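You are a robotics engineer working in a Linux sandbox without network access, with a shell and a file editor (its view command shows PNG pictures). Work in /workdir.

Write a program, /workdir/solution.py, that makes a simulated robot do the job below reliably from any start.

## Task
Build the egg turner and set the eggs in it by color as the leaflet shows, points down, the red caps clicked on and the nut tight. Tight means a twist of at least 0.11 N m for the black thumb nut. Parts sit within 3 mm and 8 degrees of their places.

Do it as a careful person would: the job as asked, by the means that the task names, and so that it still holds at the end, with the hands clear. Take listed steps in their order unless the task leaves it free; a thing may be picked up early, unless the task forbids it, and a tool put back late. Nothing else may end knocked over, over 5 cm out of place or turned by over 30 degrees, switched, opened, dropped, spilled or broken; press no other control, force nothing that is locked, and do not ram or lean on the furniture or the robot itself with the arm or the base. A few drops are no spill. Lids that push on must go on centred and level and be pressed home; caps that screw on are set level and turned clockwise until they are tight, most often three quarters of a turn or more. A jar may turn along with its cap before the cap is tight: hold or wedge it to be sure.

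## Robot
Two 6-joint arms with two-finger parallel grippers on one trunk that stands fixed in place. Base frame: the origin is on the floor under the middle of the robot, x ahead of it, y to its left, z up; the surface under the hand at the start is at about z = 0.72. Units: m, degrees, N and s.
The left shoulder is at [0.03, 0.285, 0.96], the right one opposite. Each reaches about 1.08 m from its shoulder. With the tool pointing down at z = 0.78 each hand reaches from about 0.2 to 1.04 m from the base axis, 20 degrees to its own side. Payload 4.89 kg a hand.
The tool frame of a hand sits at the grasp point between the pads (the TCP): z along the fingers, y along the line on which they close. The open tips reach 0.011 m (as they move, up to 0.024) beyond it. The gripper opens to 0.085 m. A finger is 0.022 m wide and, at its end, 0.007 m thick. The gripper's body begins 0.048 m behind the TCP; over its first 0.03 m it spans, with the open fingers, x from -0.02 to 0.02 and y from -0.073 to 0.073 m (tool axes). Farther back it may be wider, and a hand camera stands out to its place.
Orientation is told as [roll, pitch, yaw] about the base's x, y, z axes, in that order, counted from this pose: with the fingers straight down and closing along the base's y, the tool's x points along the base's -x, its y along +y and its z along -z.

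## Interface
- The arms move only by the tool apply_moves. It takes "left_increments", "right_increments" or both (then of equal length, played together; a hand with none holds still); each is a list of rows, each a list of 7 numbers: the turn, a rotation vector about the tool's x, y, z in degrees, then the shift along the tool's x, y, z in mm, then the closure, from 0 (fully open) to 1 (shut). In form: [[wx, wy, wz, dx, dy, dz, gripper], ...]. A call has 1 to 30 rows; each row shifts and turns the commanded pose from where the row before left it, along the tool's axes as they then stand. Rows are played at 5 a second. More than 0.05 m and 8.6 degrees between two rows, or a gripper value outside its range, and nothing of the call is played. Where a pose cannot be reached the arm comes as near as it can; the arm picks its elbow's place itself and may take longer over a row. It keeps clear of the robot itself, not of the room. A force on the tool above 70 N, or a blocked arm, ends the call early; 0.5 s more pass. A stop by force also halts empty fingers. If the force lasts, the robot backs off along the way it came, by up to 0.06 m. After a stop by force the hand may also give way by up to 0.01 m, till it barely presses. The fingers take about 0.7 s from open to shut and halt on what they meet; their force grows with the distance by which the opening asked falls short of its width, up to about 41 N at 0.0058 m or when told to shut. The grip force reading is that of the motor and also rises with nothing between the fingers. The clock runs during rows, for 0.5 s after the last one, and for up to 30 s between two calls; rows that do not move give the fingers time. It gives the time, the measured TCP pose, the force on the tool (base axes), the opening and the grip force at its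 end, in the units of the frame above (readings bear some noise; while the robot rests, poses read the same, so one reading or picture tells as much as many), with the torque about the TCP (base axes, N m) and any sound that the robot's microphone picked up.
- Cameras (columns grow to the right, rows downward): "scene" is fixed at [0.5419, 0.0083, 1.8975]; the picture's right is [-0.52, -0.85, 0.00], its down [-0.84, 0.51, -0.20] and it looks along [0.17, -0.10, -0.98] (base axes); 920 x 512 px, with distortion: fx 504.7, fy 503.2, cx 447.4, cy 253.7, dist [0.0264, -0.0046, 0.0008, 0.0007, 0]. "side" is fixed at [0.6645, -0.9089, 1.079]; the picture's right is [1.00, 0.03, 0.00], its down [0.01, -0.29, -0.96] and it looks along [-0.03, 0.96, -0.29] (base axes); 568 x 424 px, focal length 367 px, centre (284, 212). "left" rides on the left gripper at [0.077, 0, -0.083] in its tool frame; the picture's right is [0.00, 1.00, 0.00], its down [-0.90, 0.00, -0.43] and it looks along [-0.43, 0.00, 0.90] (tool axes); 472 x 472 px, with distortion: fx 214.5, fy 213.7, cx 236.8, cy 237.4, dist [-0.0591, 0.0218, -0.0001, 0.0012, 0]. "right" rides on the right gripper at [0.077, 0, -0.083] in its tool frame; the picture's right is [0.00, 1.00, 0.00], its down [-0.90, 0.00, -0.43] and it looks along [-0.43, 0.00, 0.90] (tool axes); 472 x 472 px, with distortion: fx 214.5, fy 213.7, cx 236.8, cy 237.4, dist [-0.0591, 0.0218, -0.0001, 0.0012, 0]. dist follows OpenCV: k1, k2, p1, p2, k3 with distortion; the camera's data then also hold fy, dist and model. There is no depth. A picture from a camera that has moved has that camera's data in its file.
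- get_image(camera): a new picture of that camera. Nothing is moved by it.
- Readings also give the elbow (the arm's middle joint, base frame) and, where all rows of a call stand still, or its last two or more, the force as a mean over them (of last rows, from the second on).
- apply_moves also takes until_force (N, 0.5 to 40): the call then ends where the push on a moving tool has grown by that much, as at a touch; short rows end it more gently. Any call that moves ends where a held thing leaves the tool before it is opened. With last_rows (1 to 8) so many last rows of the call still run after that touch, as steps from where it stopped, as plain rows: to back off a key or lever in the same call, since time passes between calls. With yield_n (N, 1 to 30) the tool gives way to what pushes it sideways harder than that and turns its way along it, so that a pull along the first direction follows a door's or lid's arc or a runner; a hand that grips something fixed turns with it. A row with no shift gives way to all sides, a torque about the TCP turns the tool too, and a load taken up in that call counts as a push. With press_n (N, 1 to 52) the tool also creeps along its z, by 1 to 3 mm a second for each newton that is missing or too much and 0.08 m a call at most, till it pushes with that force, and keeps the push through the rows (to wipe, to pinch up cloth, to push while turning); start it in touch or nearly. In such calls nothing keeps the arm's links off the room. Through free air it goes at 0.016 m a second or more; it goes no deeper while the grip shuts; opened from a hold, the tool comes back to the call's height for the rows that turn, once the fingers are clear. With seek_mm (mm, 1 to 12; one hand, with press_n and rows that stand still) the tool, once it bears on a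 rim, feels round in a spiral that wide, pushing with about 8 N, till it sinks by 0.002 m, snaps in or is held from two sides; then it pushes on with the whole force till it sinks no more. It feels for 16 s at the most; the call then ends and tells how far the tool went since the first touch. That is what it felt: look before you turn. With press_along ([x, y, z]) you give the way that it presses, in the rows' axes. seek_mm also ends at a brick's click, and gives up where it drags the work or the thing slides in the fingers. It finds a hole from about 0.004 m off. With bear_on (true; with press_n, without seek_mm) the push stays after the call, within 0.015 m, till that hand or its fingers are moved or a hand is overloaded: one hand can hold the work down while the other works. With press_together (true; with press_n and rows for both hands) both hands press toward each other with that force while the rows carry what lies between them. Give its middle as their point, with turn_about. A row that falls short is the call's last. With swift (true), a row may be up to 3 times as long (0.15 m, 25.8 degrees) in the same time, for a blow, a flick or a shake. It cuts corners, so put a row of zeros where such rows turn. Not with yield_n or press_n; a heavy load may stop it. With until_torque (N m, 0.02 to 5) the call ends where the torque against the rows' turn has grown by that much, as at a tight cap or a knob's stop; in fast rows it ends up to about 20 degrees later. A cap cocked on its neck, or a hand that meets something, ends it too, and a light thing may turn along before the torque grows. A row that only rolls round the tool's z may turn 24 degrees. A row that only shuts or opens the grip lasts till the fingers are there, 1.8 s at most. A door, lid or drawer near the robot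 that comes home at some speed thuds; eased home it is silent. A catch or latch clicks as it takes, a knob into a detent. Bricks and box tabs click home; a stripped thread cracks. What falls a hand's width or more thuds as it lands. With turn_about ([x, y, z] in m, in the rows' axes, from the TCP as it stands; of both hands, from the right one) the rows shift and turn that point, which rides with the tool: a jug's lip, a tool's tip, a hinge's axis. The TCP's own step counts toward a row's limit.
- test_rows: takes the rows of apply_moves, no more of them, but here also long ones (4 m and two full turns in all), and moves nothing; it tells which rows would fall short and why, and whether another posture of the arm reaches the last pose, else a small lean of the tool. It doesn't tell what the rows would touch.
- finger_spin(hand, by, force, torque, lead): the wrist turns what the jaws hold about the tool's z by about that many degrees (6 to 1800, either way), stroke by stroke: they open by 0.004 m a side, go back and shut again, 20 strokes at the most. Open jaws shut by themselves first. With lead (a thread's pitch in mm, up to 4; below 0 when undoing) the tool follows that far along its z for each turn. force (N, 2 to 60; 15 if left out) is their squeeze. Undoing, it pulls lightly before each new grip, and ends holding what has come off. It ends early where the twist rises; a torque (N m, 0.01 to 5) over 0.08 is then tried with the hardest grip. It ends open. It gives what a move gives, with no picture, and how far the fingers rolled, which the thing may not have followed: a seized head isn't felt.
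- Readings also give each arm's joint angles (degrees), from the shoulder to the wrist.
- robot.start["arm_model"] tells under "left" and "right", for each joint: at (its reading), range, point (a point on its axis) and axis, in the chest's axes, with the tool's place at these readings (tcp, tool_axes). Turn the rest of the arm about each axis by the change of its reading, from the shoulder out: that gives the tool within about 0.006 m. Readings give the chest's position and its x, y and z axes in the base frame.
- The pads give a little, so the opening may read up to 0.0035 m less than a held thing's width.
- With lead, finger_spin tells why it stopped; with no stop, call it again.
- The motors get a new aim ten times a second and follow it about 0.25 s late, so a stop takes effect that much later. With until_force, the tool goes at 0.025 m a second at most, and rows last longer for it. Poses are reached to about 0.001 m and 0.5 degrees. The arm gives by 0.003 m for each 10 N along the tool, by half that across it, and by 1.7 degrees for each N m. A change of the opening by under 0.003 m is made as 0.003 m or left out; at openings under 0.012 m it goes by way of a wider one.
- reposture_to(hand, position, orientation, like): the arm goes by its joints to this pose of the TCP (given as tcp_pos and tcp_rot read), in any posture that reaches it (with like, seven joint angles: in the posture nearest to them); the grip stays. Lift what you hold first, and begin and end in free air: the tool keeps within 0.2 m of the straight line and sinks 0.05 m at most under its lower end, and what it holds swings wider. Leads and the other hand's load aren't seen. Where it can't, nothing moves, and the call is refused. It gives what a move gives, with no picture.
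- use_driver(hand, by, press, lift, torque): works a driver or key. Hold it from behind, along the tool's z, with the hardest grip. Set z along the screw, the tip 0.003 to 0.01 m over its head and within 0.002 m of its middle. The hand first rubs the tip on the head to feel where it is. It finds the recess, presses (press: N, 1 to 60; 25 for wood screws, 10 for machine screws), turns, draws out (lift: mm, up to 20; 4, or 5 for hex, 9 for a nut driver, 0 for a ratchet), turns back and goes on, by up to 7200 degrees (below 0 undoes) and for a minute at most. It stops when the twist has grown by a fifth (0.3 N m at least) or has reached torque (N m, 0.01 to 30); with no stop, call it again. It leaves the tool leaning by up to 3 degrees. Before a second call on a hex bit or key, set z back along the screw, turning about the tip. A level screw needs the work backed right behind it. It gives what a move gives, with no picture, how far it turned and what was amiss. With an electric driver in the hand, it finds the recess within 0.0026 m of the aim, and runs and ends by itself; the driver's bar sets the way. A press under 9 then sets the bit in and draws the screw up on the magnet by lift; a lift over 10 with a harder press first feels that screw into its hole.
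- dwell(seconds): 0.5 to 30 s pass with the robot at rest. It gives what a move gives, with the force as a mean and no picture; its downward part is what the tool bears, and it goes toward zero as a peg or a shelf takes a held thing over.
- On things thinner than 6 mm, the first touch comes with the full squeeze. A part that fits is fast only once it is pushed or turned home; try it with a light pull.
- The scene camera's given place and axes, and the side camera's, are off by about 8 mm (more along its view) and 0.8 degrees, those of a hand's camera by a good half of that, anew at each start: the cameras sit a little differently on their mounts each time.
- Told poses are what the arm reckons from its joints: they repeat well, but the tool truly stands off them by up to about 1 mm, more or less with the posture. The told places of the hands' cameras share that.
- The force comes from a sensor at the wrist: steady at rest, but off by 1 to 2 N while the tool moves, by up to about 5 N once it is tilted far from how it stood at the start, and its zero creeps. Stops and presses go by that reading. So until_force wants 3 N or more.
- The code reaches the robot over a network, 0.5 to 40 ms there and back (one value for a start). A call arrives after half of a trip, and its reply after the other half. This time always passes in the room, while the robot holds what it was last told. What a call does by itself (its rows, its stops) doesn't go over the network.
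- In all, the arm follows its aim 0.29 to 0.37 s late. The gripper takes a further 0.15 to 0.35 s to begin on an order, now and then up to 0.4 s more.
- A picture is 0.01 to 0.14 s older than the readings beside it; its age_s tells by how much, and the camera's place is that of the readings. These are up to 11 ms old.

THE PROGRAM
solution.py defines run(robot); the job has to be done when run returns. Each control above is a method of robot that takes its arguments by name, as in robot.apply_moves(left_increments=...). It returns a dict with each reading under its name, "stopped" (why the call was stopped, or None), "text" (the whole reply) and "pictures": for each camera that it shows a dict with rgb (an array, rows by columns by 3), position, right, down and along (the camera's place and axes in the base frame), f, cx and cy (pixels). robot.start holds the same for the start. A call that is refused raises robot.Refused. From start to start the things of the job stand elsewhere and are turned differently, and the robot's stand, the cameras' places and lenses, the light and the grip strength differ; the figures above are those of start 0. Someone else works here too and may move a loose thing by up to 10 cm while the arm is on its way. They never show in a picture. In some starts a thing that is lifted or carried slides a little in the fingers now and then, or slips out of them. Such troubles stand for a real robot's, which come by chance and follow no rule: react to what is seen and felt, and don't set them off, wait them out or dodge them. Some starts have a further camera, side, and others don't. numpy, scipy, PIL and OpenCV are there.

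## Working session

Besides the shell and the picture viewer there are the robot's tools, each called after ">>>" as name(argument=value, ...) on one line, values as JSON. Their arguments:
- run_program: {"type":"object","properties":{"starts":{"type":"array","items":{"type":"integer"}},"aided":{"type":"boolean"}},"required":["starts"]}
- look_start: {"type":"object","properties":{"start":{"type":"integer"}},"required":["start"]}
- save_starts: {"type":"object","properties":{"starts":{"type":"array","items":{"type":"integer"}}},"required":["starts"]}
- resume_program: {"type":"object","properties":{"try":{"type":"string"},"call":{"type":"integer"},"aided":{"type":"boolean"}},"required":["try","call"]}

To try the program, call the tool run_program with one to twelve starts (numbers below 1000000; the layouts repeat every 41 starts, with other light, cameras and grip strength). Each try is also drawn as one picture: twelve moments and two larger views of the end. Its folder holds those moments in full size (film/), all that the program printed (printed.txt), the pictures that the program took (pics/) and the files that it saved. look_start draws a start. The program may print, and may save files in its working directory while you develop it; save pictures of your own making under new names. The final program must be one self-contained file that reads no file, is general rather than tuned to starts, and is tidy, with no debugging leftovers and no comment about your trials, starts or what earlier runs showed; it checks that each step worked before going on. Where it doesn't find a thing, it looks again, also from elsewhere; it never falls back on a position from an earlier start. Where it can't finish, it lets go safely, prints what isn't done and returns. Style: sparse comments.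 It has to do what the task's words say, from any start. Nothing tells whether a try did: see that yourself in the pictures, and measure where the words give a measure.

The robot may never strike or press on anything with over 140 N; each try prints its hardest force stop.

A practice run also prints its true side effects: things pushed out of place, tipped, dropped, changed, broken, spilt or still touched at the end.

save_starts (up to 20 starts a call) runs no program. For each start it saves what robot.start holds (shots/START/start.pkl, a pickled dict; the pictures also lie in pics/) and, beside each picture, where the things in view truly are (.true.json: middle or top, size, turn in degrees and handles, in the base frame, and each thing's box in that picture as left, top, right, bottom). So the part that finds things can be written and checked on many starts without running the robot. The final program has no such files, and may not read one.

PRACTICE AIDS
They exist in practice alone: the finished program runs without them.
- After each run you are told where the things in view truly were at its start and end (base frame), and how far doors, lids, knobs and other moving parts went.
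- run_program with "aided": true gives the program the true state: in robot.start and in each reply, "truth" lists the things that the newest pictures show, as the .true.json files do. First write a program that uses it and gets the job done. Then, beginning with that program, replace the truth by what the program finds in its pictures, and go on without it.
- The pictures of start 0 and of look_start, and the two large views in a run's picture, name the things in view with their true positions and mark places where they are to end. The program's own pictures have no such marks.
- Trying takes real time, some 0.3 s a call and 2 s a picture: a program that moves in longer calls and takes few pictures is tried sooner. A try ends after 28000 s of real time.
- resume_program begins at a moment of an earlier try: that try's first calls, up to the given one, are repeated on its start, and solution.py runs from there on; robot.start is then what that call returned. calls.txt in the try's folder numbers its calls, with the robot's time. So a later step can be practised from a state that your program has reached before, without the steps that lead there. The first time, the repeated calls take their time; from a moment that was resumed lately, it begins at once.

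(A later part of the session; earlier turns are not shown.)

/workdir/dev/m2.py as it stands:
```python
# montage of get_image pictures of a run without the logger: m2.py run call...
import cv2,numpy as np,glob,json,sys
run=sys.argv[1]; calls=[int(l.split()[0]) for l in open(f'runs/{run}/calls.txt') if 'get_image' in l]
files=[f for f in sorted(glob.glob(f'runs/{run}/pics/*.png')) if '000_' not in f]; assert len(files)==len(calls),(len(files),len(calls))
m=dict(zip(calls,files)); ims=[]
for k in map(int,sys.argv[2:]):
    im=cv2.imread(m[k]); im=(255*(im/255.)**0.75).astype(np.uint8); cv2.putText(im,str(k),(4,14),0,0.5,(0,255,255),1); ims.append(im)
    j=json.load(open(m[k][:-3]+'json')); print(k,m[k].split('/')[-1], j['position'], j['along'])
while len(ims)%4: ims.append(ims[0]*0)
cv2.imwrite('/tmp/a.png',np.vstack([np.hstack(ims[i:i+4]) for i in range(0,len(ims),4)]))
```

```bash
cd /workdir; ls runs | tail -14; d=runs/035_start513; ls $d; cat $d/printed.txt; sed -n 40,150p $d/calls.txt | cut -c1-200
```

```text
033_start448
034_start448
035_start489
035_start502
035_start507
035_start513
035_start519
035_start524
035_start530
035_start537
035_start545
035_start551
035_start558
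035_start566
calls.txt
film
film.png
pics
printed.txt
solution.py
cradle 1: the cradle slipped out
cradle 2: the fingers met something over the cradle
back white egg: no white egg was found
back white egg: no white egg was found
back white egg: no white egg was found
back white egg: no white egg was found
back white egg: no white egg was found
back white egg: no white egg was found
back white egg: no white egg was found
back white egg: no white egg was found
back white egg: no white egg was found
front white egg: no white egg was found
front white egg: no white egg was found
front white egg: no white egg was found
front white egg: no white egg was found
front white egg: no white egg was found
front white egg: no white egg was found
front white egg: no white egg was found
front white egg: no white egg was found
front white egg: no white egg was found
front white egg: no white egg was found
front white egg: no white egg was found
front white egg: no white egg was found
not done: back white egg, front white egg
40 102.2 s apply_moves
41 102.2 s get_image
42 103.7 s apply_moves
43 103.7 s get_image
44 105.0 s apply_moves
45 107.4 s apply_moves
46 108.7 s apply_moves
47 109.9 s apply_moves
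48 109.9 s get_image
49 114.2 s apply_moves
50 114.2 s get_image
51 118.1 s apply_moves
52 118.2 s get_image
53 119.7 s apply_moves
54 120.9 s apply_moves
55 120.9 s get_image
56 124.9 s apply_moves
57 126.1 s apply_moves
58 128.8 s apply_moves
59 128.8 s get_image
60 132.0 s apply_moves
61 132.1 s get_image
62 135.3 s apply_moves
63 135.4 s get_image
64 142.0 s apply_moves
65 146.7 s apply_moves
66 146.7 s get_image
67 150.6 s apply_moves
68 150.6 s get_image
69 152.1 s apply_moves
70 153.3 s apply_moves
71 153.3 s get_image
72 158.1 s apply_moves
73 158.1 s get_image
74 159.6 s apply_moves
75 159.6 s get_image
76 160.8 s apply_moves
77 165.5 s apply_moves
78 165.5 s get_image
79 166.9 s apply_moves
80 168.1 s apply_moves
81 168.2 s get_image
82 170.6 s apply_moves
83 170.7 s get_image
84 175.1 s apply_moves
85 175.2 s get_image
86 177.4 s apply_moves
87 178.6 s apply_moves
88 178.6 s get_image
89 182.4 s apply_moves
90 182.4 s get_image
91 184.1 s apply_moves
92 184.2 s get_image
93 185.5 s apply_moves
94 187.5 s apply_moves
95 188.7 s apply_moves
96 190.0 s apply_moves
97 190.0 s get_image
98 192.0 s apply_moves
99 192.1 s get_image
100 195.5 s apply_moves
101 196.9 s apply_moves
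102 199.5 s apply_moves
103 199.6 s get_image
104 202.8 s apply_moves
105 202.9 s get_image
106 206.2 s apply_moves
107 206.2 s get_image
108 217.6 s apply_moves
109 217.6 s get_image
110 221.3 s apply_moves
111 221.4 s get_image
112 222.9 s apply_moves
113 224.2 s apply_moves
114 224.2 s get_image
115 227.8 s apply_moves
116 227.8 s get_image
117 229.4 s apply_moves
118 229.4 s get_image
119 230.6 s apply_moves
120 235.2 s apply_moves
121 235.2 s get_image
122 236.6 s apply_moves
123 237.8 s apply_moves
124 237.8 s get_image
125 240.0 s apply_moves
126 240.0 s get_image
127 243.8 s apply_moves
128 243.9 s get_image
129 245.3 s apply_moves
130 246.5 s apply_moves
131 246.5 s get_image
132 253.1 s apply_moves
133 253.2 s get_image
134 254.6 s apply_moves
135 254.6 s get_image
136 255.9 s apply_moves
137 260.6 s apply_moves
138 260.6 s get_image
139 262.5 s apply_moves
140 263.7 s apply_moves
141 263.8 s get_image
142 270.8 s apply_moves
143 272.0 s apply_moves
144 276.9 s apply_moves
145 276.9 s get_image
146 281.4 s apply_moves
147 281.4 s get_image
148 283.6 s apply_moves
149 284.7 s apply_moves
150 284.7 s get_image
```

```bash
cd /workdir; python3 dev/m2.py 035_start513 48 50 52 55 59 61 63 66 68 71 73 75
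```

```text
Traceback (most recent call last):
  File "/workdir/dev/m2.py", line 4, in <module>
    files=[f for f in sorted(glob.glob(f'runs/{run}/pics/*.png')) if '000_' not in f]; assert len(files)==len(calls),(len(files),len(calls))
                                                                                              ^^^^^^^^^^^^^^^^^^^^^^
AssertionError: (642, 643)
```

View /tmp/a.png

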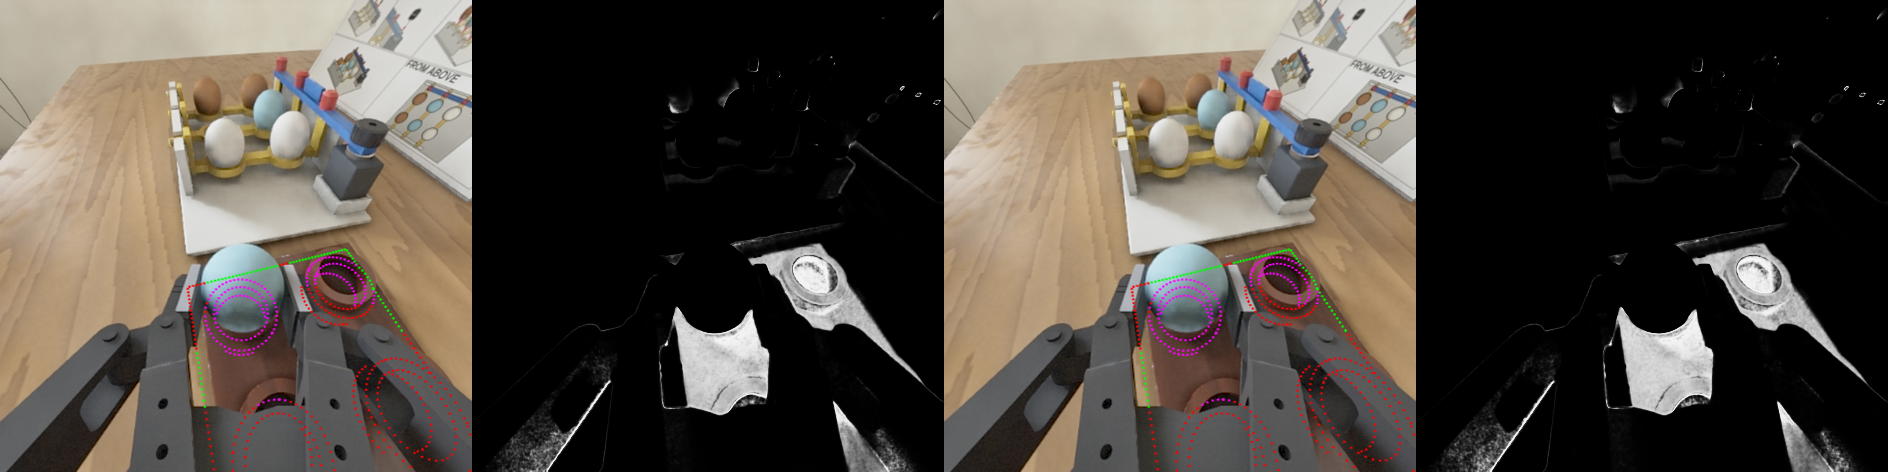

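```bash
cd /workdir; ls runs/035_start513/pics | grep png | sed -n '1,8p;640,650p'; sed -i "s|files=\[f for f in sorted(glob.glob(f'runs/{run}/pics/\*.png')) if '000_' not in f\]|files=sorted([f for f in glob.glob(f'runs/{run}/pics/*.png') if '/000_' not in f],key=lambda f:int(f.split('/')[-1].split('_')[0]))|" dev/m2.py; python3 dev/m2.py 035_start513 48 50 52 55 59 61 63 66 68 71 73 75
```

```text
000_left.png
000_right.png
000_scene.png
000_side.png
002_left.png
003_right.png
006_left.png
007_right.png
980_right.png
982_right.png
984_right.png
986_right.png
989_right.png
991_right.png
996_right.png
998_right.png
48 060_right.png [0.6021, -0.2206, 0.8056] [0.989, -0.002, -0.148]
50 062_right.png [0.5526, -0.0171, 0.899] [0.1722, 0.3953, -0.9023]
52 065_right.png [0.5546, -0.0173, 0.8292] [0.1692, 0.397, -0.9021]
55 068_right.png [0.5542, -0.0175, 0.8692] [0.169, 0.3971, -0.9021]
59 073_right.png [0.8067, -0.1452, 0.9853] [-0.2028, 0.5741, -0.7932]
61 076_right.png [0.6511, -0.0871, 0.9857] [0.5307, 0.297, -0.7938]
63 078_right.png [0.6824, 0.0759, 0.9847] [0.3831, -0.4708, -0.7948]
66 082_left.png [0.7838, 0.3349, 0.8978] [0.4246, 0.0495, -0.9041]
68 085_left.png [0.7825, 0.3351, 0.8287] [0.4248, 0.0498, -0.904]
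71 088_left.png [0.7824, 0.3336, 0.8683] [0.4243, 0.0497, -0.9041]
73 090_left.png [0.7114, -0.0356, 0.9062] [0.4287, -0.0034, -0.9034]
75 093_left.png [0.7115, -0.0354, 0.8939] [0.4283, -0.0033, -0.9037]
```

View /tmp/a.png

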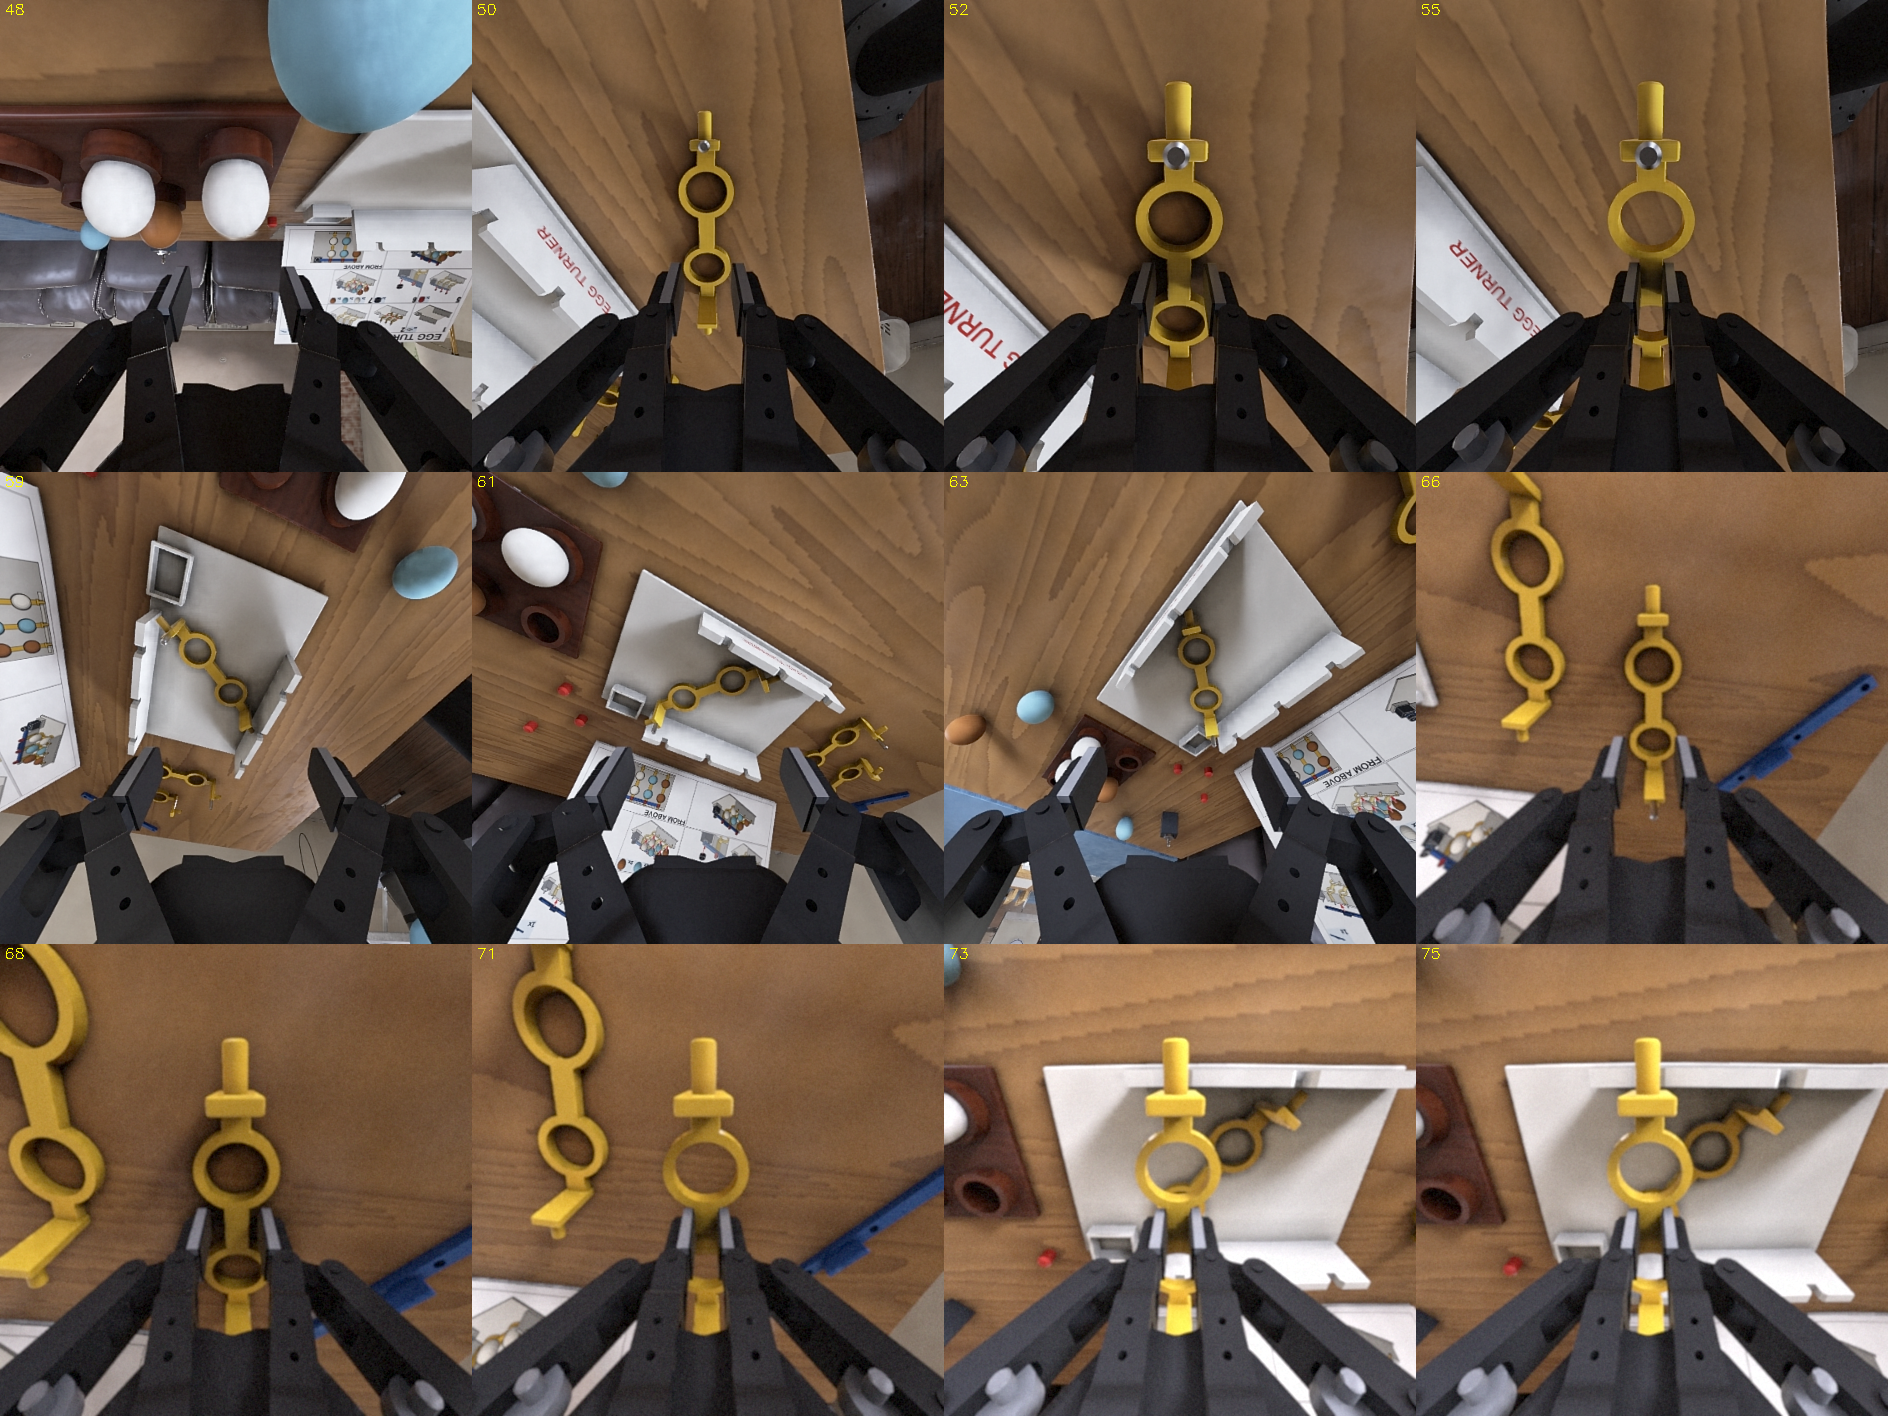

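```bash
cd /workdir; python3 dev/m2.py 035_start513 78 81 83 85 88 90 92 97 99 103 105 107; cp /tmp/a.png /tmp/b.png;  python3 dev/m2.py 035_start513 109 111 114 116 118 121 124 126 128 131 138 141
```

```text
78 096_left.png [0.7113, -0.0352, 0.8488] [0.4281, -0.0033, -0.9037]
81 100_left.png [0.7109, -0.035, 0.9036] [0.4285, -0.0037, -0.9036]
83 102_left.png [0.7441, -0.0171, 0.9037] [0.4169, -0.094, -0.9041]
85 104_left.png [0.7432, -0.0168, 0.8336] [0.4173, -0.0938, -0.9039]
88 108_left.png [0.7434, -0.0168, 0.8731] [0.4173, -0.0937, -0.9039]
90 110_left.png [0.4723, 0.0275, 0.8453] [0.1813, -0.3883, -0.9035]
92 112_left.png [0.4725, 0.0274, 0.8331] [0.181, -0.3878, -0.9038]
97 118_left.png [0.473, 0.0267, 0.8808] [0.1811, -0.3882, -0.9036]
99 120_left.png [0.5054, 0.071, 0.8991] [-0.0023, -0.429, -0.9032]
103 125_left.png [0.5756, 0.1019, 0.9854] [-0.3389, -0.5059, -0.7931]
105 127_left.png [0.4123, 0.0837, 0.9848] [0.4389, -0.4222, -0.7932]
107 129_left.png [0.4007, -0.0813, 0.9844] [0.4914, 0.3601, -0.793]
109 132_left.png [0.4298, 0.0439, 0.9023] [0.319, -0.3748, -0.8705]
111 134_left.png [0.4306, 0.0442, 0.8328] [0.3195, -0.3748, -0.8703]
114 137_left.png [0.4307, 0.0441, 0.8719] [0.319, -0.3744, -0.8707]
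116 139_left.png [0.717, 0.035, 0.9092] [0.4045, -0.0013, -0.9146]
118 142_left.png [0.7168, 0.035, 0.8967] [0.4044, -0.002, -0.9145]
121 145_left.png [0.717, 0.0352, 0.8517] [0.399, 0.0011, -0.917]
124 148_left.png [0.7172, 0.035, 0.9069] [0.3986, 0.0012, -0.9171]
126 150_left.png [0.7177, 0.2452, 0.8983] [0.431, -0.0089, -0.9023]
128 153_left.png [0.7179, 0.2448, 0.8295] [0.4311, -0.0089, -0.9022]
131 156_left.png [0.7177, 0.2455, 0.8691] [0.4306, -0.0127, -0.9024]
138 164_left.png [0.8667, 0.1047, 0.8484] [-0.4312, 0.0043, -0.9022]
141 167_left.png [0.8668, 0.1046, 0.9029] [-0.4317, 0.0042, -0.902]
```

View /tmp/b.png

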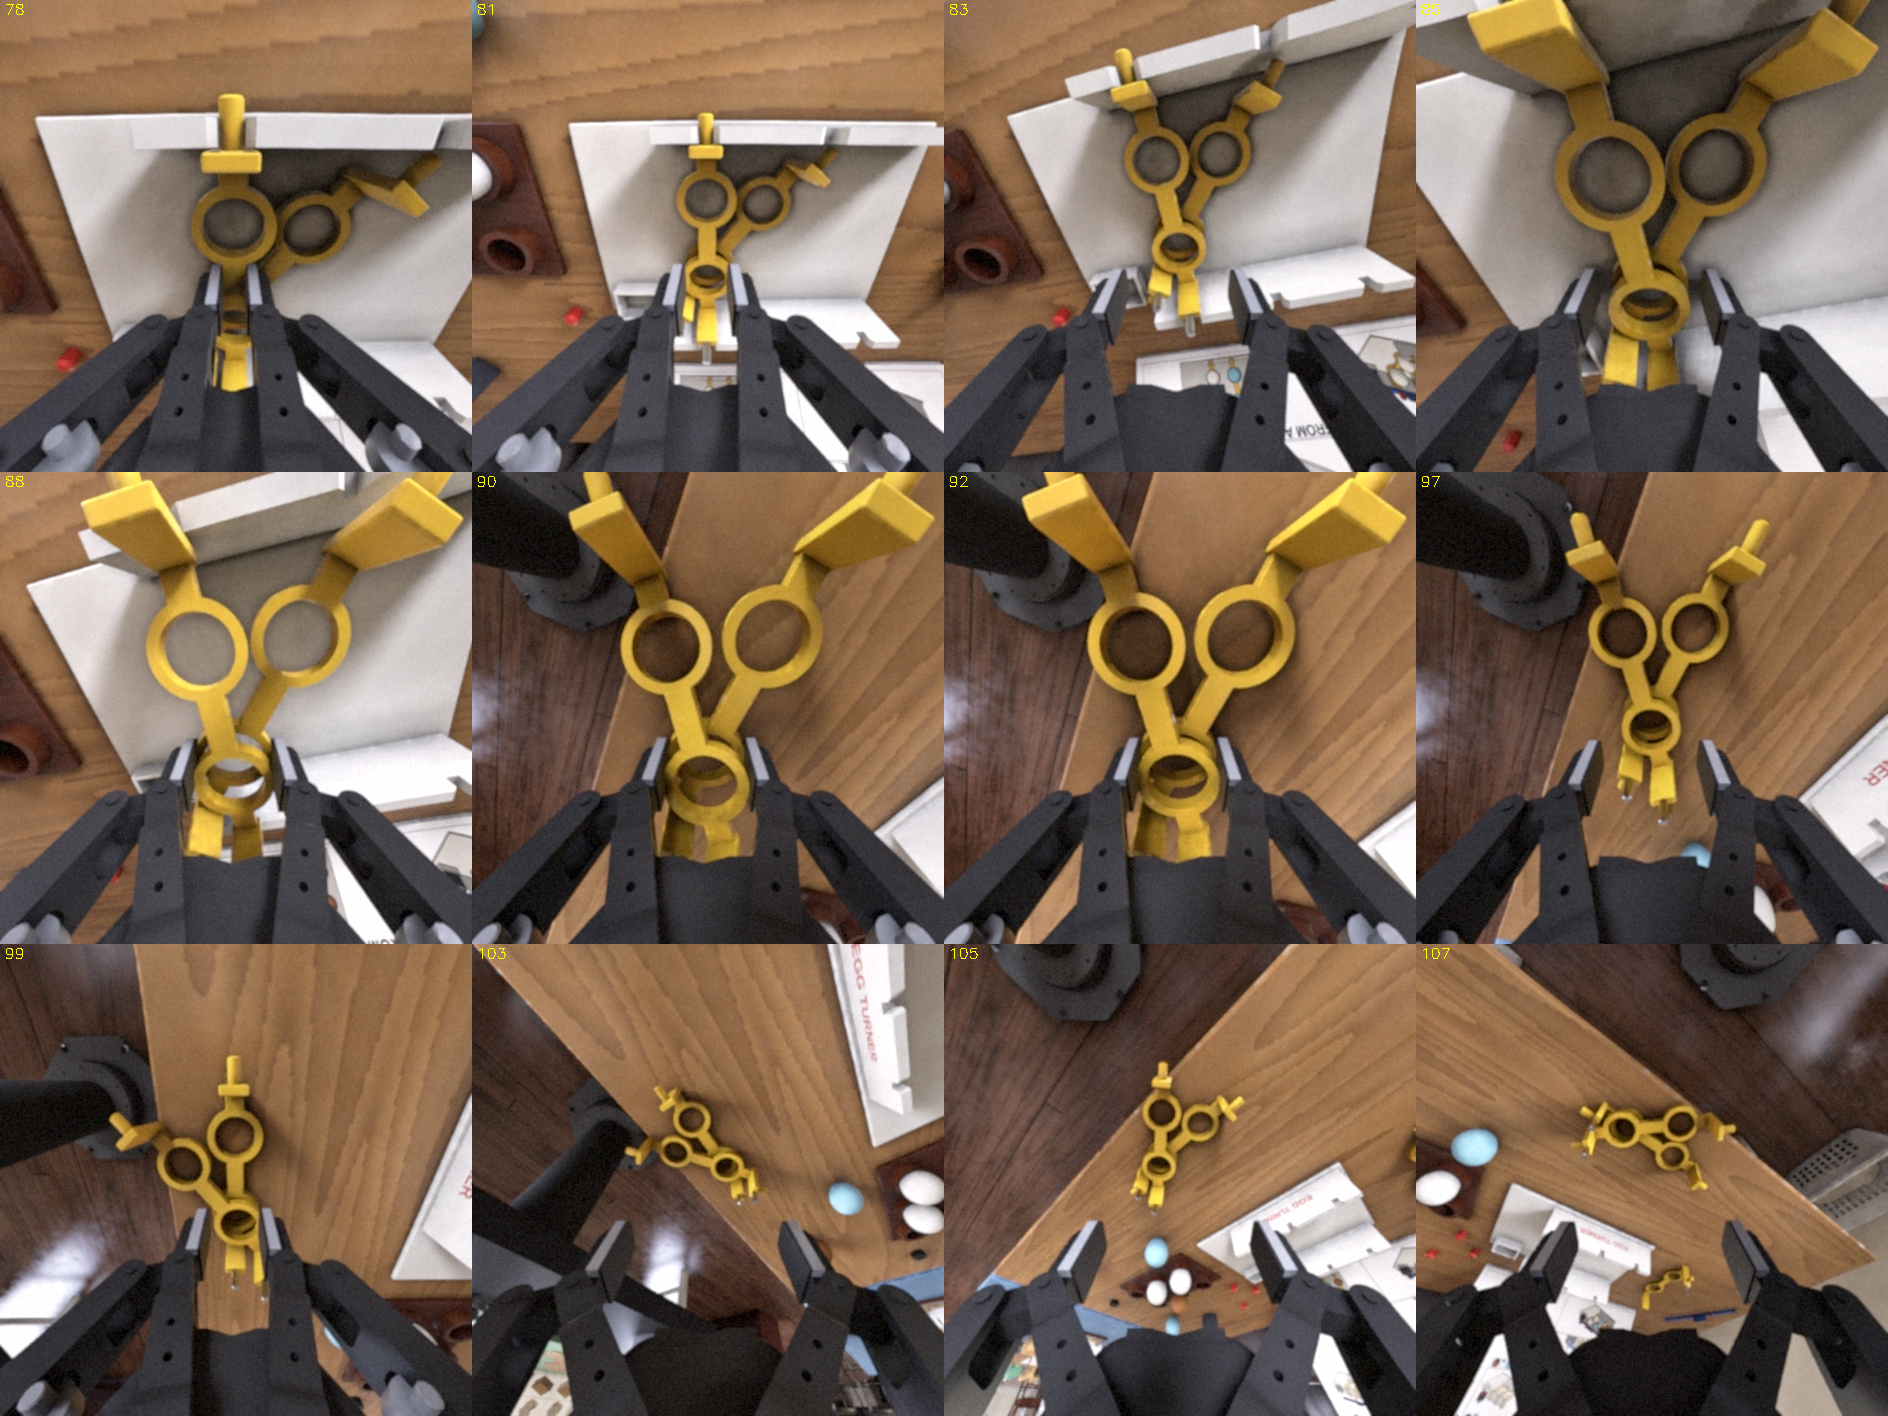

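View /tmp/a.png

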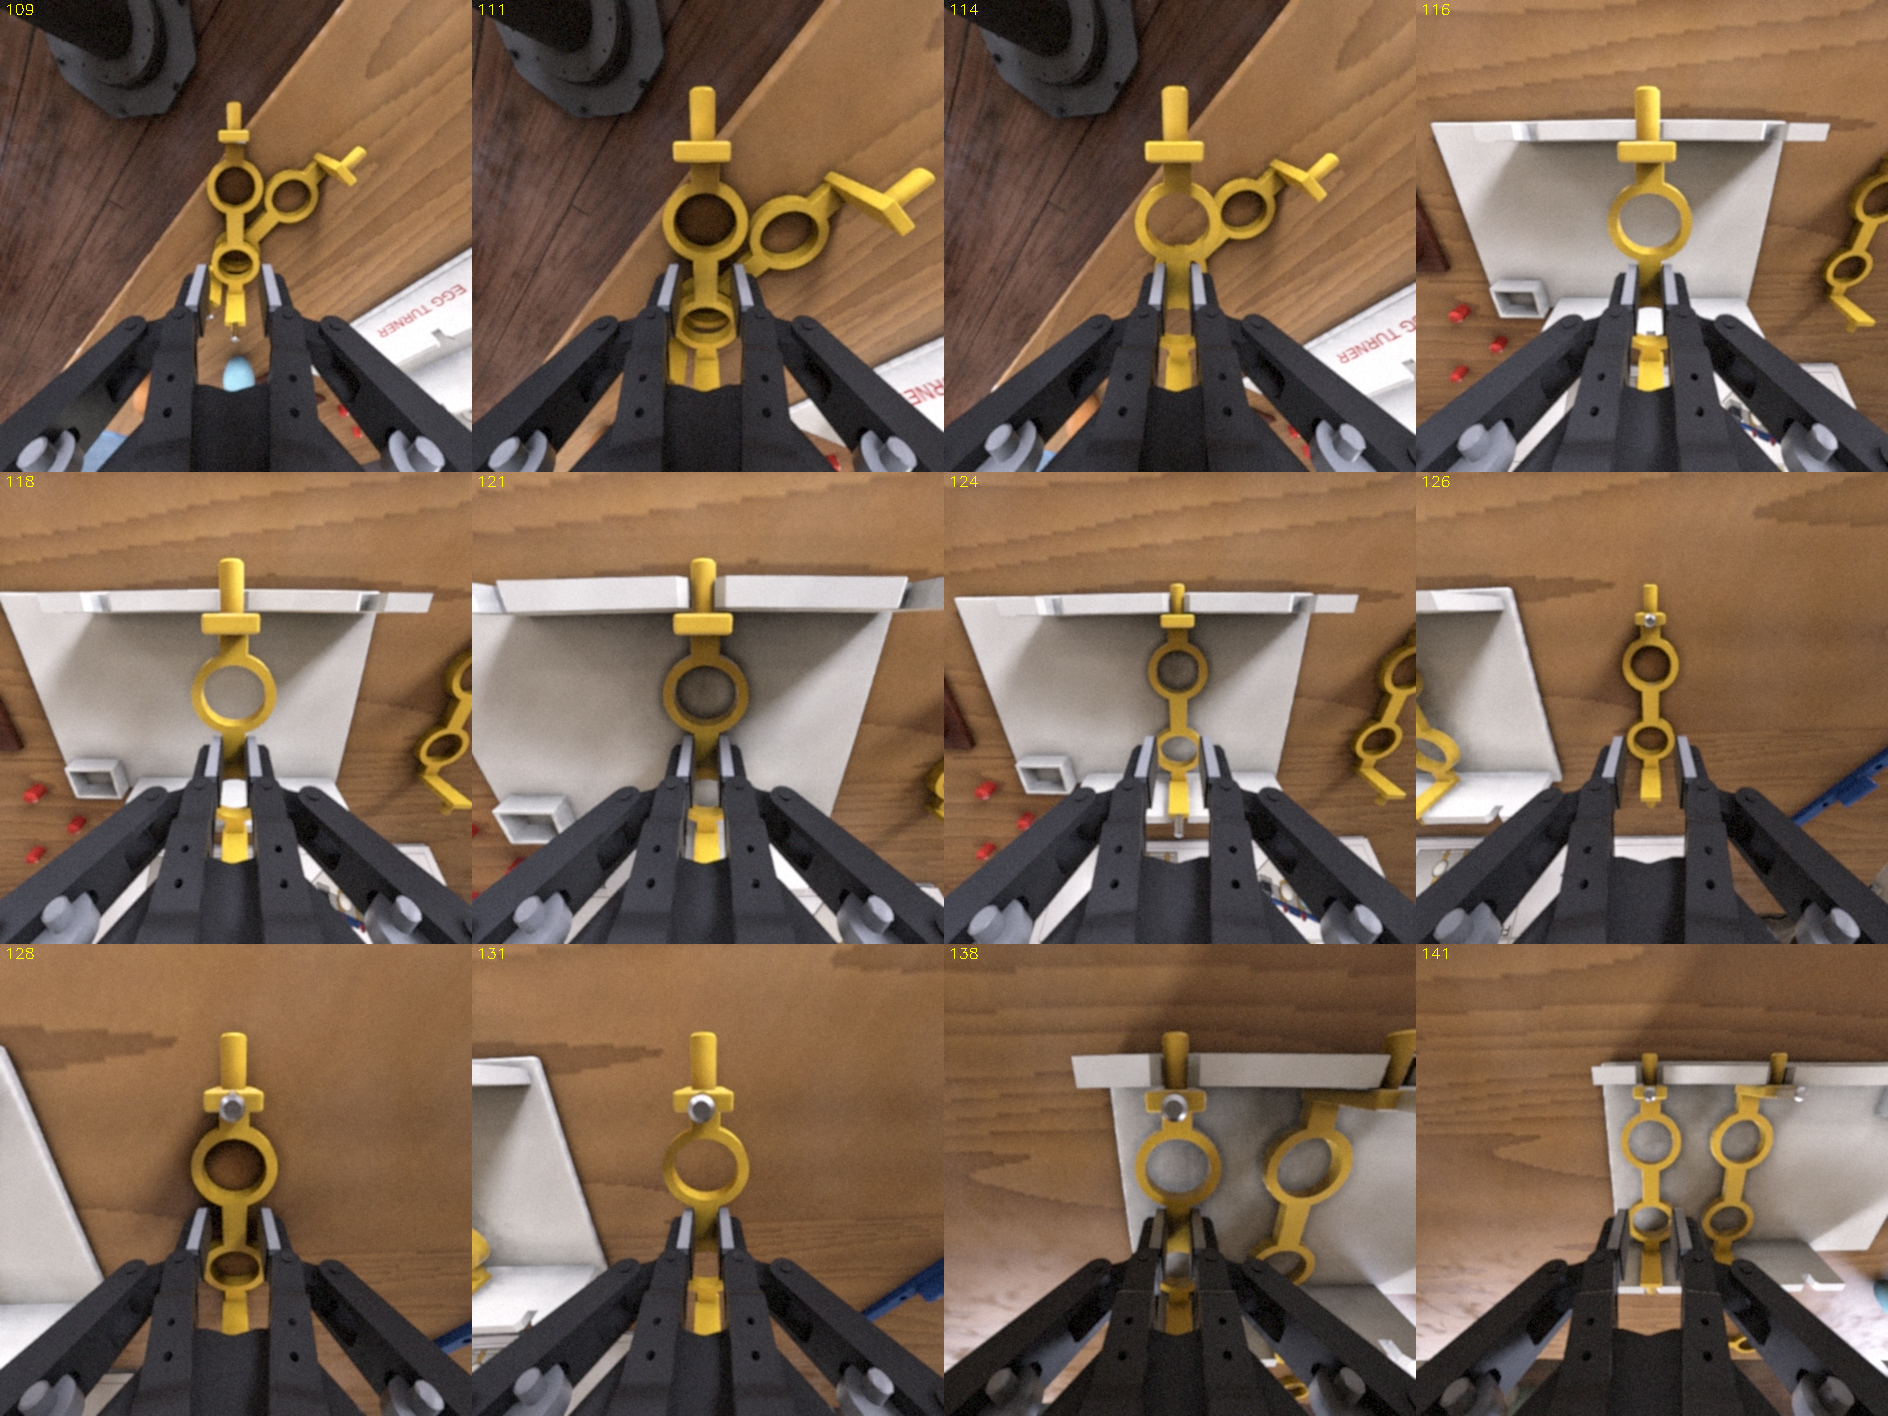

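```bash
cd /workdir; cat src/f_plan.py
```

```text
# ---------------------------------------------------------------- planning

BULK = Shape([Box((-17, 17), (-17, 17), (-34, 4), MOUNT), Box((-64, -36), (-16, 16), (-122, -84)),
              Tube(42, (-140, -120)), Tube(48, (-200, -170))], step=8.0).points


@functools.lru_cache(None)
def hand_points(opening):
    """Points on the pads' edges and on the rest of the hand."""
    h, d = opening / 2, finger_drop(opening)
    pads = Shape([Box((-11, 11), (s * h, s * (h + 7.5)), (d - 26.5, d + 11)) for s in (1, -1)], step=4.0).points
    corners = np.array(list(itertools.product((-11, 11), (-h - 7.5, -h, h, h + 7.5), (d + 11,))))
    backs = [(x, s * (h + 8 + 0.36 * up), d + 11 - up) for x in (-9, 0, 9) for s in (1, -1) for up in (3, 7, 11, 15)]
    rest = gripper_shape(opening).points
    return np.vstack([pads, corners, backs]), np.vstack([rest[rest[:, 2] < d - 5.9][::2], BULK])


def gap_to(P, things, most):
    """The least distance from the points to the things, if under most."""
    lo, hi = P.min(0), P.max(0)
    for thing in things:
        middle = thing.middle
        if norm(middle - np.clip(middle, lo, hi)) < thing.shape.radius + most:
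            local = apply(inv(thing.at), P)
            near = ((local > thing.shape.lo - most) & (local < thing.shape.hi + most)).all(1)
            if near.any():
                most = min(most, thing.shape.distance(local[near]).min())
    return most


def hand_gap(arm, T, opening, things, most=12.0, load=None):
    """How near the hand, its wrist and its load come to the things and the table."""
    pads, rest = (apply(T, P) for P in hand_points(round(opening)))
    joints = arm.solve(T)[3][:3]
    if pads[:, 2].min() < TABLE - 1:
        return -1.0
    gap = min(most, rest[:, 2].min() - TABLE, joints[:, 2].min() - TABLE - 70)
    gap = gap_to(joints, things, gap + 70) - 70
    return gap_to(np.vstack([pads, rest] + ([] if load is None else [apply(T, load)])), things, gap)


class Pinch:
    """A way to take a thing: the middle of the grip and the closing direction (None: any across its axis) in the
    thing's axes, its width, how far the tips should pass the middle, the height on it that they stay above, and how
    far the pads stand aside."""

    def __init__(self, middle, across, width, bite, floor, cost=0.0, aside=0.0):
        self.middle, self.across, self.width = np.array(middle, float), across, width
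        self.bite, self.floor, self.cost, self.aside = bite, floor, cost, aside


PINCHES = {CRADLE: [Pinch((0, 0, 4), Y, 14, 3, 1.2), Pinch((0, 0, 4), Z, 8, 3, 0)],
           BAR: [Pinch((0, 0, 15), Y, 6, 7, 9.2)] + [Pinch((0, 0, z), X, 40, 5, 9.2, cost=z - 5) for z in (15, 20)]
           + [Pinch((x, 0, 4), Y, 14, 3, 1.2, cost=6) for x in (-66, 66)],
           MOTOR: [Pinch((0, 0, 40), Y, 30, 14, 22), Pinch((0, 0, 40), X, 40, 14, 22)],
           CAP: [Pinch((0, 0, 8), None, 16, 5, 2.5)], NUT: [Pinch((0, 0, 7), None, 26, 5, 2.2)],
           **{kind: [Pinch((0, 0, 0), None, 43, 9, -28)] for kind in EGGS}}

# Good enough to get a thing out of an awkward place, but not to fit it.
MAKESHIFTS = {CRADLE: [Pinch((s * RING_X, 0, 4), turn(Z * yaw) @ Y, 46, 3, 1.2, cost=8 + abs(yaw) / 15)
                       for s in (1, -1) for yaw in (0, 25, -25, 45, -45)]
              + [Pinch((s * LINK_X, 0, z), Y, 18, 8, 9, cost=10) for s in (1, -1) for z in (20, 36)]
              + [Pinch((s * RING_X, y, 4), Z, 8, 3, 0, cost=10) for s in (1, -1) for y in (20, -20)],
              BAR: [Pinch((x, 0, 3.5), Y, 14, 3, 1, cost=10) for x in (-95, -40, 40, 95)]
              + [Pinch((x, 0, 3.5), Z, 7, 4, 0, cost=8) for x in (-85, -50, 50, 85)],
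              MOTOR: [Pinch((0, 0, z), way, width, 7, 2, cost=6)
                      for z in (12, 26, 44) for way, width in ((Y, 30), (X, 40))]
              + [Pinch((0, 0, 70), None, 6, 5, 59, cost=12)],
              CAP: [Pinch((0, 0, 8), None, 16, bite, 2.5, cost=8, aside=x)
                    for x, bite in ((7.5, 3), (-7.5, 3), (0, -2))],
              NUT: [Pinch((0, 0, 7), None, 26, bite, 2.2, cost=8, aside=x)
                    for x, bite in ((7.5, 3), (-7.5, 3), (0, -1))],
              **{kind: [Pinch((0, 0, 0), Z, 57, 9, -28, cost=20)]
                 + [Pinch((0, 0, 0), None, 43, bite, -28, cost=cost, aside=x)
                    for x, bite, cost in ((6, 6, 12), (-6, 6, 12), (0, 3, 12), (0, -2.5, 24))] for kind in EGGS}}


def closing_directions(thing, pinch):
    R = thing.at[:3, :3]
    if pinch.across is not None:
        ways = [R @ pinch.across]
    elif thing.lean < 20 or thing.lean > 160:
        ways = [unit(np.cross(turn(Z * yaw) @ X, R[:, 2])) for yaw in range(0, 180, 15)]
    else:
        level = unit(np.cross(Z, R[:, 2]))
        ways = [turn(R[:, 2] * roll) @ level for roll in ((0, 15, -15, 30, -30) if thing.shape.round else (0,))]
    return [s * way for way in ways if abs(way[2]) < thing.kind.slant for s in (1, -1)]


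def grasps(thing, fitting):
    """Tool poses in which the jaws can close on the thing, each with its pinch and a cost."""
    leans = (4, 8, 13, 19, 26) + (() if fitting else (33, 40, 47))
    pitches = [0] + [s * lean for lean in leans for s in (1, -1)] if thing.lean < 20 else range(-60, 43, 6)
    for pinch in PINCHES[thing.kind] + ([] if fitting else MAKESHIFTS.get(thing.kind, [])):
        tip = finger_drop(pinch.width) + 11
        corners = np.array(list(itertools.product((-11, 11), (-pinch.width / 2 - 7.5, pinch.width / 2 + 7.5), (tip,))))
        for y, pitch in itertools.product(closing_directions(thing, pinch), pitches):
            z = turn(y * -pitch) @ unit(y * y[2] - Z)
            R = np.array([np.cross(y, z), y, z]).T
            middle, back = apply(thing.at, pinch.middle) + pinch.aside * R[:, 0], tip - pinch.bite
            for up, floor in ((Z, TABLE + 1.2), (thing.at[:3, 2], thing.at[:3, 2] @ thing.at[:3, 3] + pinch.floor)):
                if z @ up < -0.2:
                    back = max(back, (floor - ((middle + corners @ R.T) @ up).min()) / -(z @ up))
            if back <= tip - min(pinch.bite, 5 if thing.shape.round else -4.5):
                yield pose(middle - back * z, R), pinch, pinch.cost + angle(z, -Z) / 6


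def hold_of(T, thing):
    """How a thing lies in the tool's axes. A round one is spun so that its y points along the tool's y, or its x."""
    hold = inv(T) @ thing.at
    x, y = hold[int(abs(hold[1, 2]) < 0.7), :2]
    return hold if thing.kind.period else hold @ flat(0, 0, 0, np.degrees(np.arctan2(-x, y)))


class Goal:
    """Where a thing is to go: seats to choose from, on a base or in the room, and the height of the first touch."""

    fitted = False

    def __init__(self, base, seats, entry, steepest=70.0):
        self.base, self.seats, self.entry, self.steepest = base, seats, entry, steepest

    def pose(self, index):
        return self.base.at @ self.seats[index] if self.base else self.seats[index]


class Plan:
    def __init__(self, cost, arm, thing, pinch, grasp, opening):
        self.cost, self.arm, self.thing, self.pinch, self.grasp, self.opening = cost, arm, thing, pinch, grasp, opening


def reach_cost(arm, T, lift=30.0):
    """None if the arm can't come down on T from above, else a cost that grows near the end of its reach."""
    (slack, roll, _, joints), above = arm.solve(T), arm.solve(raised(T, lift))[0]
    near_body = any(x < (290 if arm.sign * y < -90 else 225) for x, y, _ in joints[:3])
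    if min(slack, above) < 1.5 or abs(roll) > 168 or near_body:
        return None
    return max(0.0, 14 - min(slack, above)) / 3 + max(0.0, abs(roll) - 100) / 50


def column_gap(arm, T, opening, things, most, height):
    gap = most
    for h in np.arange(0, height, 12.0):
        gap = hand_gap(arm, backed(T, h), opening, things, gap)
        if gap < 0:
            break
    return gap


def best_place(arm, thing, hold, goal, width, things, roll=0.0, limit=np.inf):
    """The cheapest of the goal's poses for a thing held in that way: its cost, its index and the opening to let go."""
    options, best = [], (limit, None, None)
    free_roll = 70 if norm((thing.middle - goal.pose(0)[:3, 3])[:2]) > 40 else 12
    for index in range(len(goal.seats)):
        T = goal.pose(index) @ inv(hold)
        lean = angle(T[:3, 2], -Z)
        cost = reach_cost(arm, T, goal.entry + 5) if lean <= goal.steepest and abs(T[2, 1]) < thing.kind.slant else None
        if cost is not None:
            options.append((cost + lean / 6 + abs(arm.solve(T)[1] - roll) / free_roll, index, T))
    for cost, index, T in sorted(options, key=lambda option: option[0]):
        if cost >= best[0]:
            break
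        for extra, spare in ((0.0, 12), (1.0, 7)):
            gap = column_gap(arm, T, width + spare, things, 4.0, 50)
            if gap > 0.8 and cost + extra + (4 - gap) < best[0]:
                best = cost + extra + (4 - gap), index, width + spare
            if gap > 3:
                break
    return best


def best_plan(arms, candidates, goal, scene, limit=60.0):
    """The cheapest way for one of the arms to bring one of the things to the goal. Arms maps each to a cost."""
    options, best = [], None
    for thing in candidates:
        for (T, pinch, cost), arm in itertools.product(grasps(thing, goal.fitted), arms):
            reach = reach_cost(arm, T)
            if reach is not None:
                roll = arm.solve(T)[1]
                way = abs(roll - arm.solve(arm.now)[1]) / 70 + norm(T[:3, 3] - arm.now[:3, 3]) / 400
                failed = sum(within(T, blocked, 14, degrees) for blocked in scene.blocked for degrees in (15, np.inf))
                cost += reach + arms[arm] + way + 5 * failed
                lean = abs(angle(T[:3, 2], -thing.at[:3, 2]) - angle(goal.seats[0][:3, 2], Z))
                if lean <= goal.steepest + 1:
                    options.append((cost + lean / 6, cost, arm, thing, pinch, T, roll))
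    hopeless = set()
    for least, cost, arm, thing, pinch, T, roll in sorted(options, key=lambda option: option[0]):
        hold = hold_of(T, thing)
        key = (arm, pinch, *np.round(hold[:3, :3] * 40).ravel())
        if least >= limit:
            break
        if key in hopeless:
            continue
        others = scene.besides(thing)
        for extra, spare in ((0.0, 16), (1.5, 9)):
            gap = column_gap(arm, T, pinch.width + spare, others, 7.0, 85)
            total = cost + extra + 0.8 * (7 - gap)
            if gap > 1.2 and hand_gap(arm, T, pinch.width + spare, [thing], 2.0) > 1.0 and total + least - cost < limit:
                place, index, _ = best_place(arm, thing, hold, goal, pinch.width, others, roll, limit - total)
                if index is not None:
                    best, limit = Plan(total + place, arm, thing, pinch, T, pinch.width + spare), total + place
                elif best is None:
                    hopeless.add(key)
            if gap > 6:
                break
    return best


def can_take(arms, thing, scene):
    others = scene.besides(thing)
    return any(reach_cost(arm, T) is not None and column_gap(arm, T, pinch.width + 9, others, 2.0, 85) > 1.2
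               for (T, pinch, _), arm in itertools.product(grasps(thing, False), arms))


def free_cups(scene, egg):
    for board in scene.of(BOARD):
        for xy in CUPS:
            p = np.array([*xy, EGG_IN_CUP])
            if gap_to(apply(board.at, [p]), scene.besides(egg, board), 25.0) >= 25:
                yield board, p


@functools.lru_cache(None)
def leaning_in_cup(lean):
    """The pose of an egg that leans so in a cup, from that of an upright one: as low as the rim lets it."""
    rim, R = circle((0, 0, 24 - EGG_IN_CUP), 18, 2.0)[0], turn(Y * lean)
    poses = (pose((x, 0, z), R) for z in np.arange(0, 8, 0.25) for x in sorted(np.arange(-6, 6.1, 0.25), key=abs))
    return next(T for T in poses if EGG_SHAPE.distance(apply(inv(T), rim)).min() > -0.05)


def free_spots(scene, thing, rest, effort, yaws):
    """Goals on clear patches of the table for a thing that rests so and is turned by one of the yaws."""
    points, others = apply(rest, thing.shape.few), scene.besides(thing)
    corners = apply(rest, [thing.shape.lo, thing.shape.hi])
    grid = [np.array([x, y, TABLE]) for x in range(400, 1000, 35) for y in range(-600, 800, 35)]
    for p in sorted((p for p in grid if scene.on_table(p, 60)), key=effort):
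        if gap_to(np.array([p + 10 * Z]), others, 45.0) >= 45:
            seats = [T @ rest for T in (flat(*p, yaw) for yaw in yaws) if gap_to(apply(T, points), others, 20.0) >= 20
                     and all(scene.on_table(q, 25) for q in apply(T, corners))]
            if abs(rest[2, 2]) < 0.9 and not thing.kind.period:
                seats += [T @ HALF_TURN for T in seats]
            if seats:
                yield Goal(None, seats, 5)


def route(arm, goal, things, lowest=0):
    """Poses from where the hand is to the goal: up, across as low as is clear of the things, and down."""
    start = arm.now
    opening = max(arm.opening, OPEN * (1 - arm.closure))
    load = apply(arm.hold, arm.held.shape.few) if arm.held else None
    ends = min(hand_gap(arm, T, opening, things, 18.0, load) for T in (start, goal))
    best = (-np.inf, None)
    for rise, pull in sorted(itertools.product(range(lowest, 300, 25), (0, 90, 180)), key=lambda o: o[0] + o[1]):
        z = max(start[2, 3], goal[2, 3]) + rise
        first = start if rise == 0 and start[2, 3] > z - 40 else arm.within_reach(raised(start, z - start[2, 3]))
        last = goal if rise == 0 and goal[2, 3] > z - 150 else arm.within_reach(raised(goal, z - goal[2, 3]))
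        fine, path = [], []
        for step, out in ((14.0, fine), (45.0, path)):
            across = arm.between(first, last, step, step / 5.5)
            bow = pull * np.sin(np.pi * np.arange(1, len(across) + 1) / len(across))
            out += [shifted(T, -X * b) for T, b in zip(across, bow)]
        gap = 18.0
        for T in fine + (arm.between(last, goal, 14.0) if last is not goal else []):
            gap = hand_gap(arm, T, opening, things, gap, load)
            if gap <= best[0]:
                break
        if gap > best[0]:
            up = arm.between(start, first) + [first] if first is not start else []
            down = [last] + arm.between(last, goal) if last is not goal else []
            best = gap, up + path + down
            if gap > min(16.0, ends - 0.5) and (gap > 8 or rise >= 50):
                break
    return best[1]


def low_route(arm, goal, scene, sag, cell=11.0):
    """Poses that go round what is tall and keep the load so low that it can't fall far, yet high enough not to
    catch on anything if it sags that much in the fingers. None if there is no such way."""
    start, load, middle = arm.now, apply(arm.hold, arm.held.shape.few), apply(arm.hold, arm.held.shape.centre)
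    ends = np.array([apply(T, middle)[:2] for T in (start, goal)])
    first, last, things = arm.coordinates(start), arm.coordinates(goal), scene.besides(arm.held)

    def room(T, most):
        return hand_gap(arm, raised(T, 9 - sag), arm.opening, things, most, load)

    spare = np.array([room(start, 9.0), room(goal, 9.0)])

    def lift(T, far, height):
        """How far a pose, that far from either end, has to go up to be clear."""
        wanted = min(9.0, *(spare + 0.45 * far))
        while height < 150 and (gap := room(raised(T, height), wanted)) < wanted - 0.01:
            height += max(wanted - gap, 1.0 + max(0.0, height - 30) / 3)
        return height

    def joined_up(poses):
        return [T for A, B in zip([start] + poses, poses + [goal]) for T in arm.between(A, B, 15.0, 5.0)]

    @functools.lru_cache(None)
    def lowest(node):
        p = ends[0] + cell * np.array(node)
        far = norm(ends - p)
        R = arm.pose_at(first + (last - first) * far[0] / max(far.sum(), 1e-6))[:3, :3]
        T = pose(np.r_[p - (R @ middle)[:2], TABLE - (load @ R[2]).min()], R)
        margin = far.min() - 30
        if not scene.on_table(p, min(70.0, margin)) or not arm.reaches(raised(T, 20), min(-2.0, margin)):
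            return np.inf, T
        height = lift(T, far, sag)
        return height, raised(T, height)

    target = tuple(np.round((ends[1] - ends[0]) / cell).astype(int))
    queue, paths = [(0.0, 0.0, ((0, 0),))], {}
    while queue and target not in paths:
        _, cost, path = heapq.heappop(queue)
        if paths.setdefault(path[-1], path) is path:
            for step in itertools.product((-1, 0, 1), repeat=2):
                node = (path[-1][0] + step[0], path[-1][1] + step[1])
                if node not in paths and lowest(node)[0] < 150:
                    over = lowest(node)[0] - sag
                    new = cost + np.hypot(*step) * (1 + ((over + 8) / 24) ** 2 + max(0.0, over - 30))
                    heapq.heappush(queue, (new + norm(np.subtract(node, target)), new, path + (node,)))
    if target not in paths:
        return None
    poses = [start] + joined_up([lowest(node)[1] for node in paths[target][1:-1]])
    heights, needs = [], []
    for T in poses:
        turns = np.array([norm(difference(T, end)[3:]) for end in (start, goal)])
        heights.append(apply(T, middle)[2])
        needs.append(heights[-1] + lift(T, np.maximum(norm(ends - apply(T, middle)[:2]), 0.6 * turns), 0.0))
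    return joined_up([raised(T, by) for T, by in zip(poses, ndimage.maximum_filter1d(needs, 3) - heights)])
```

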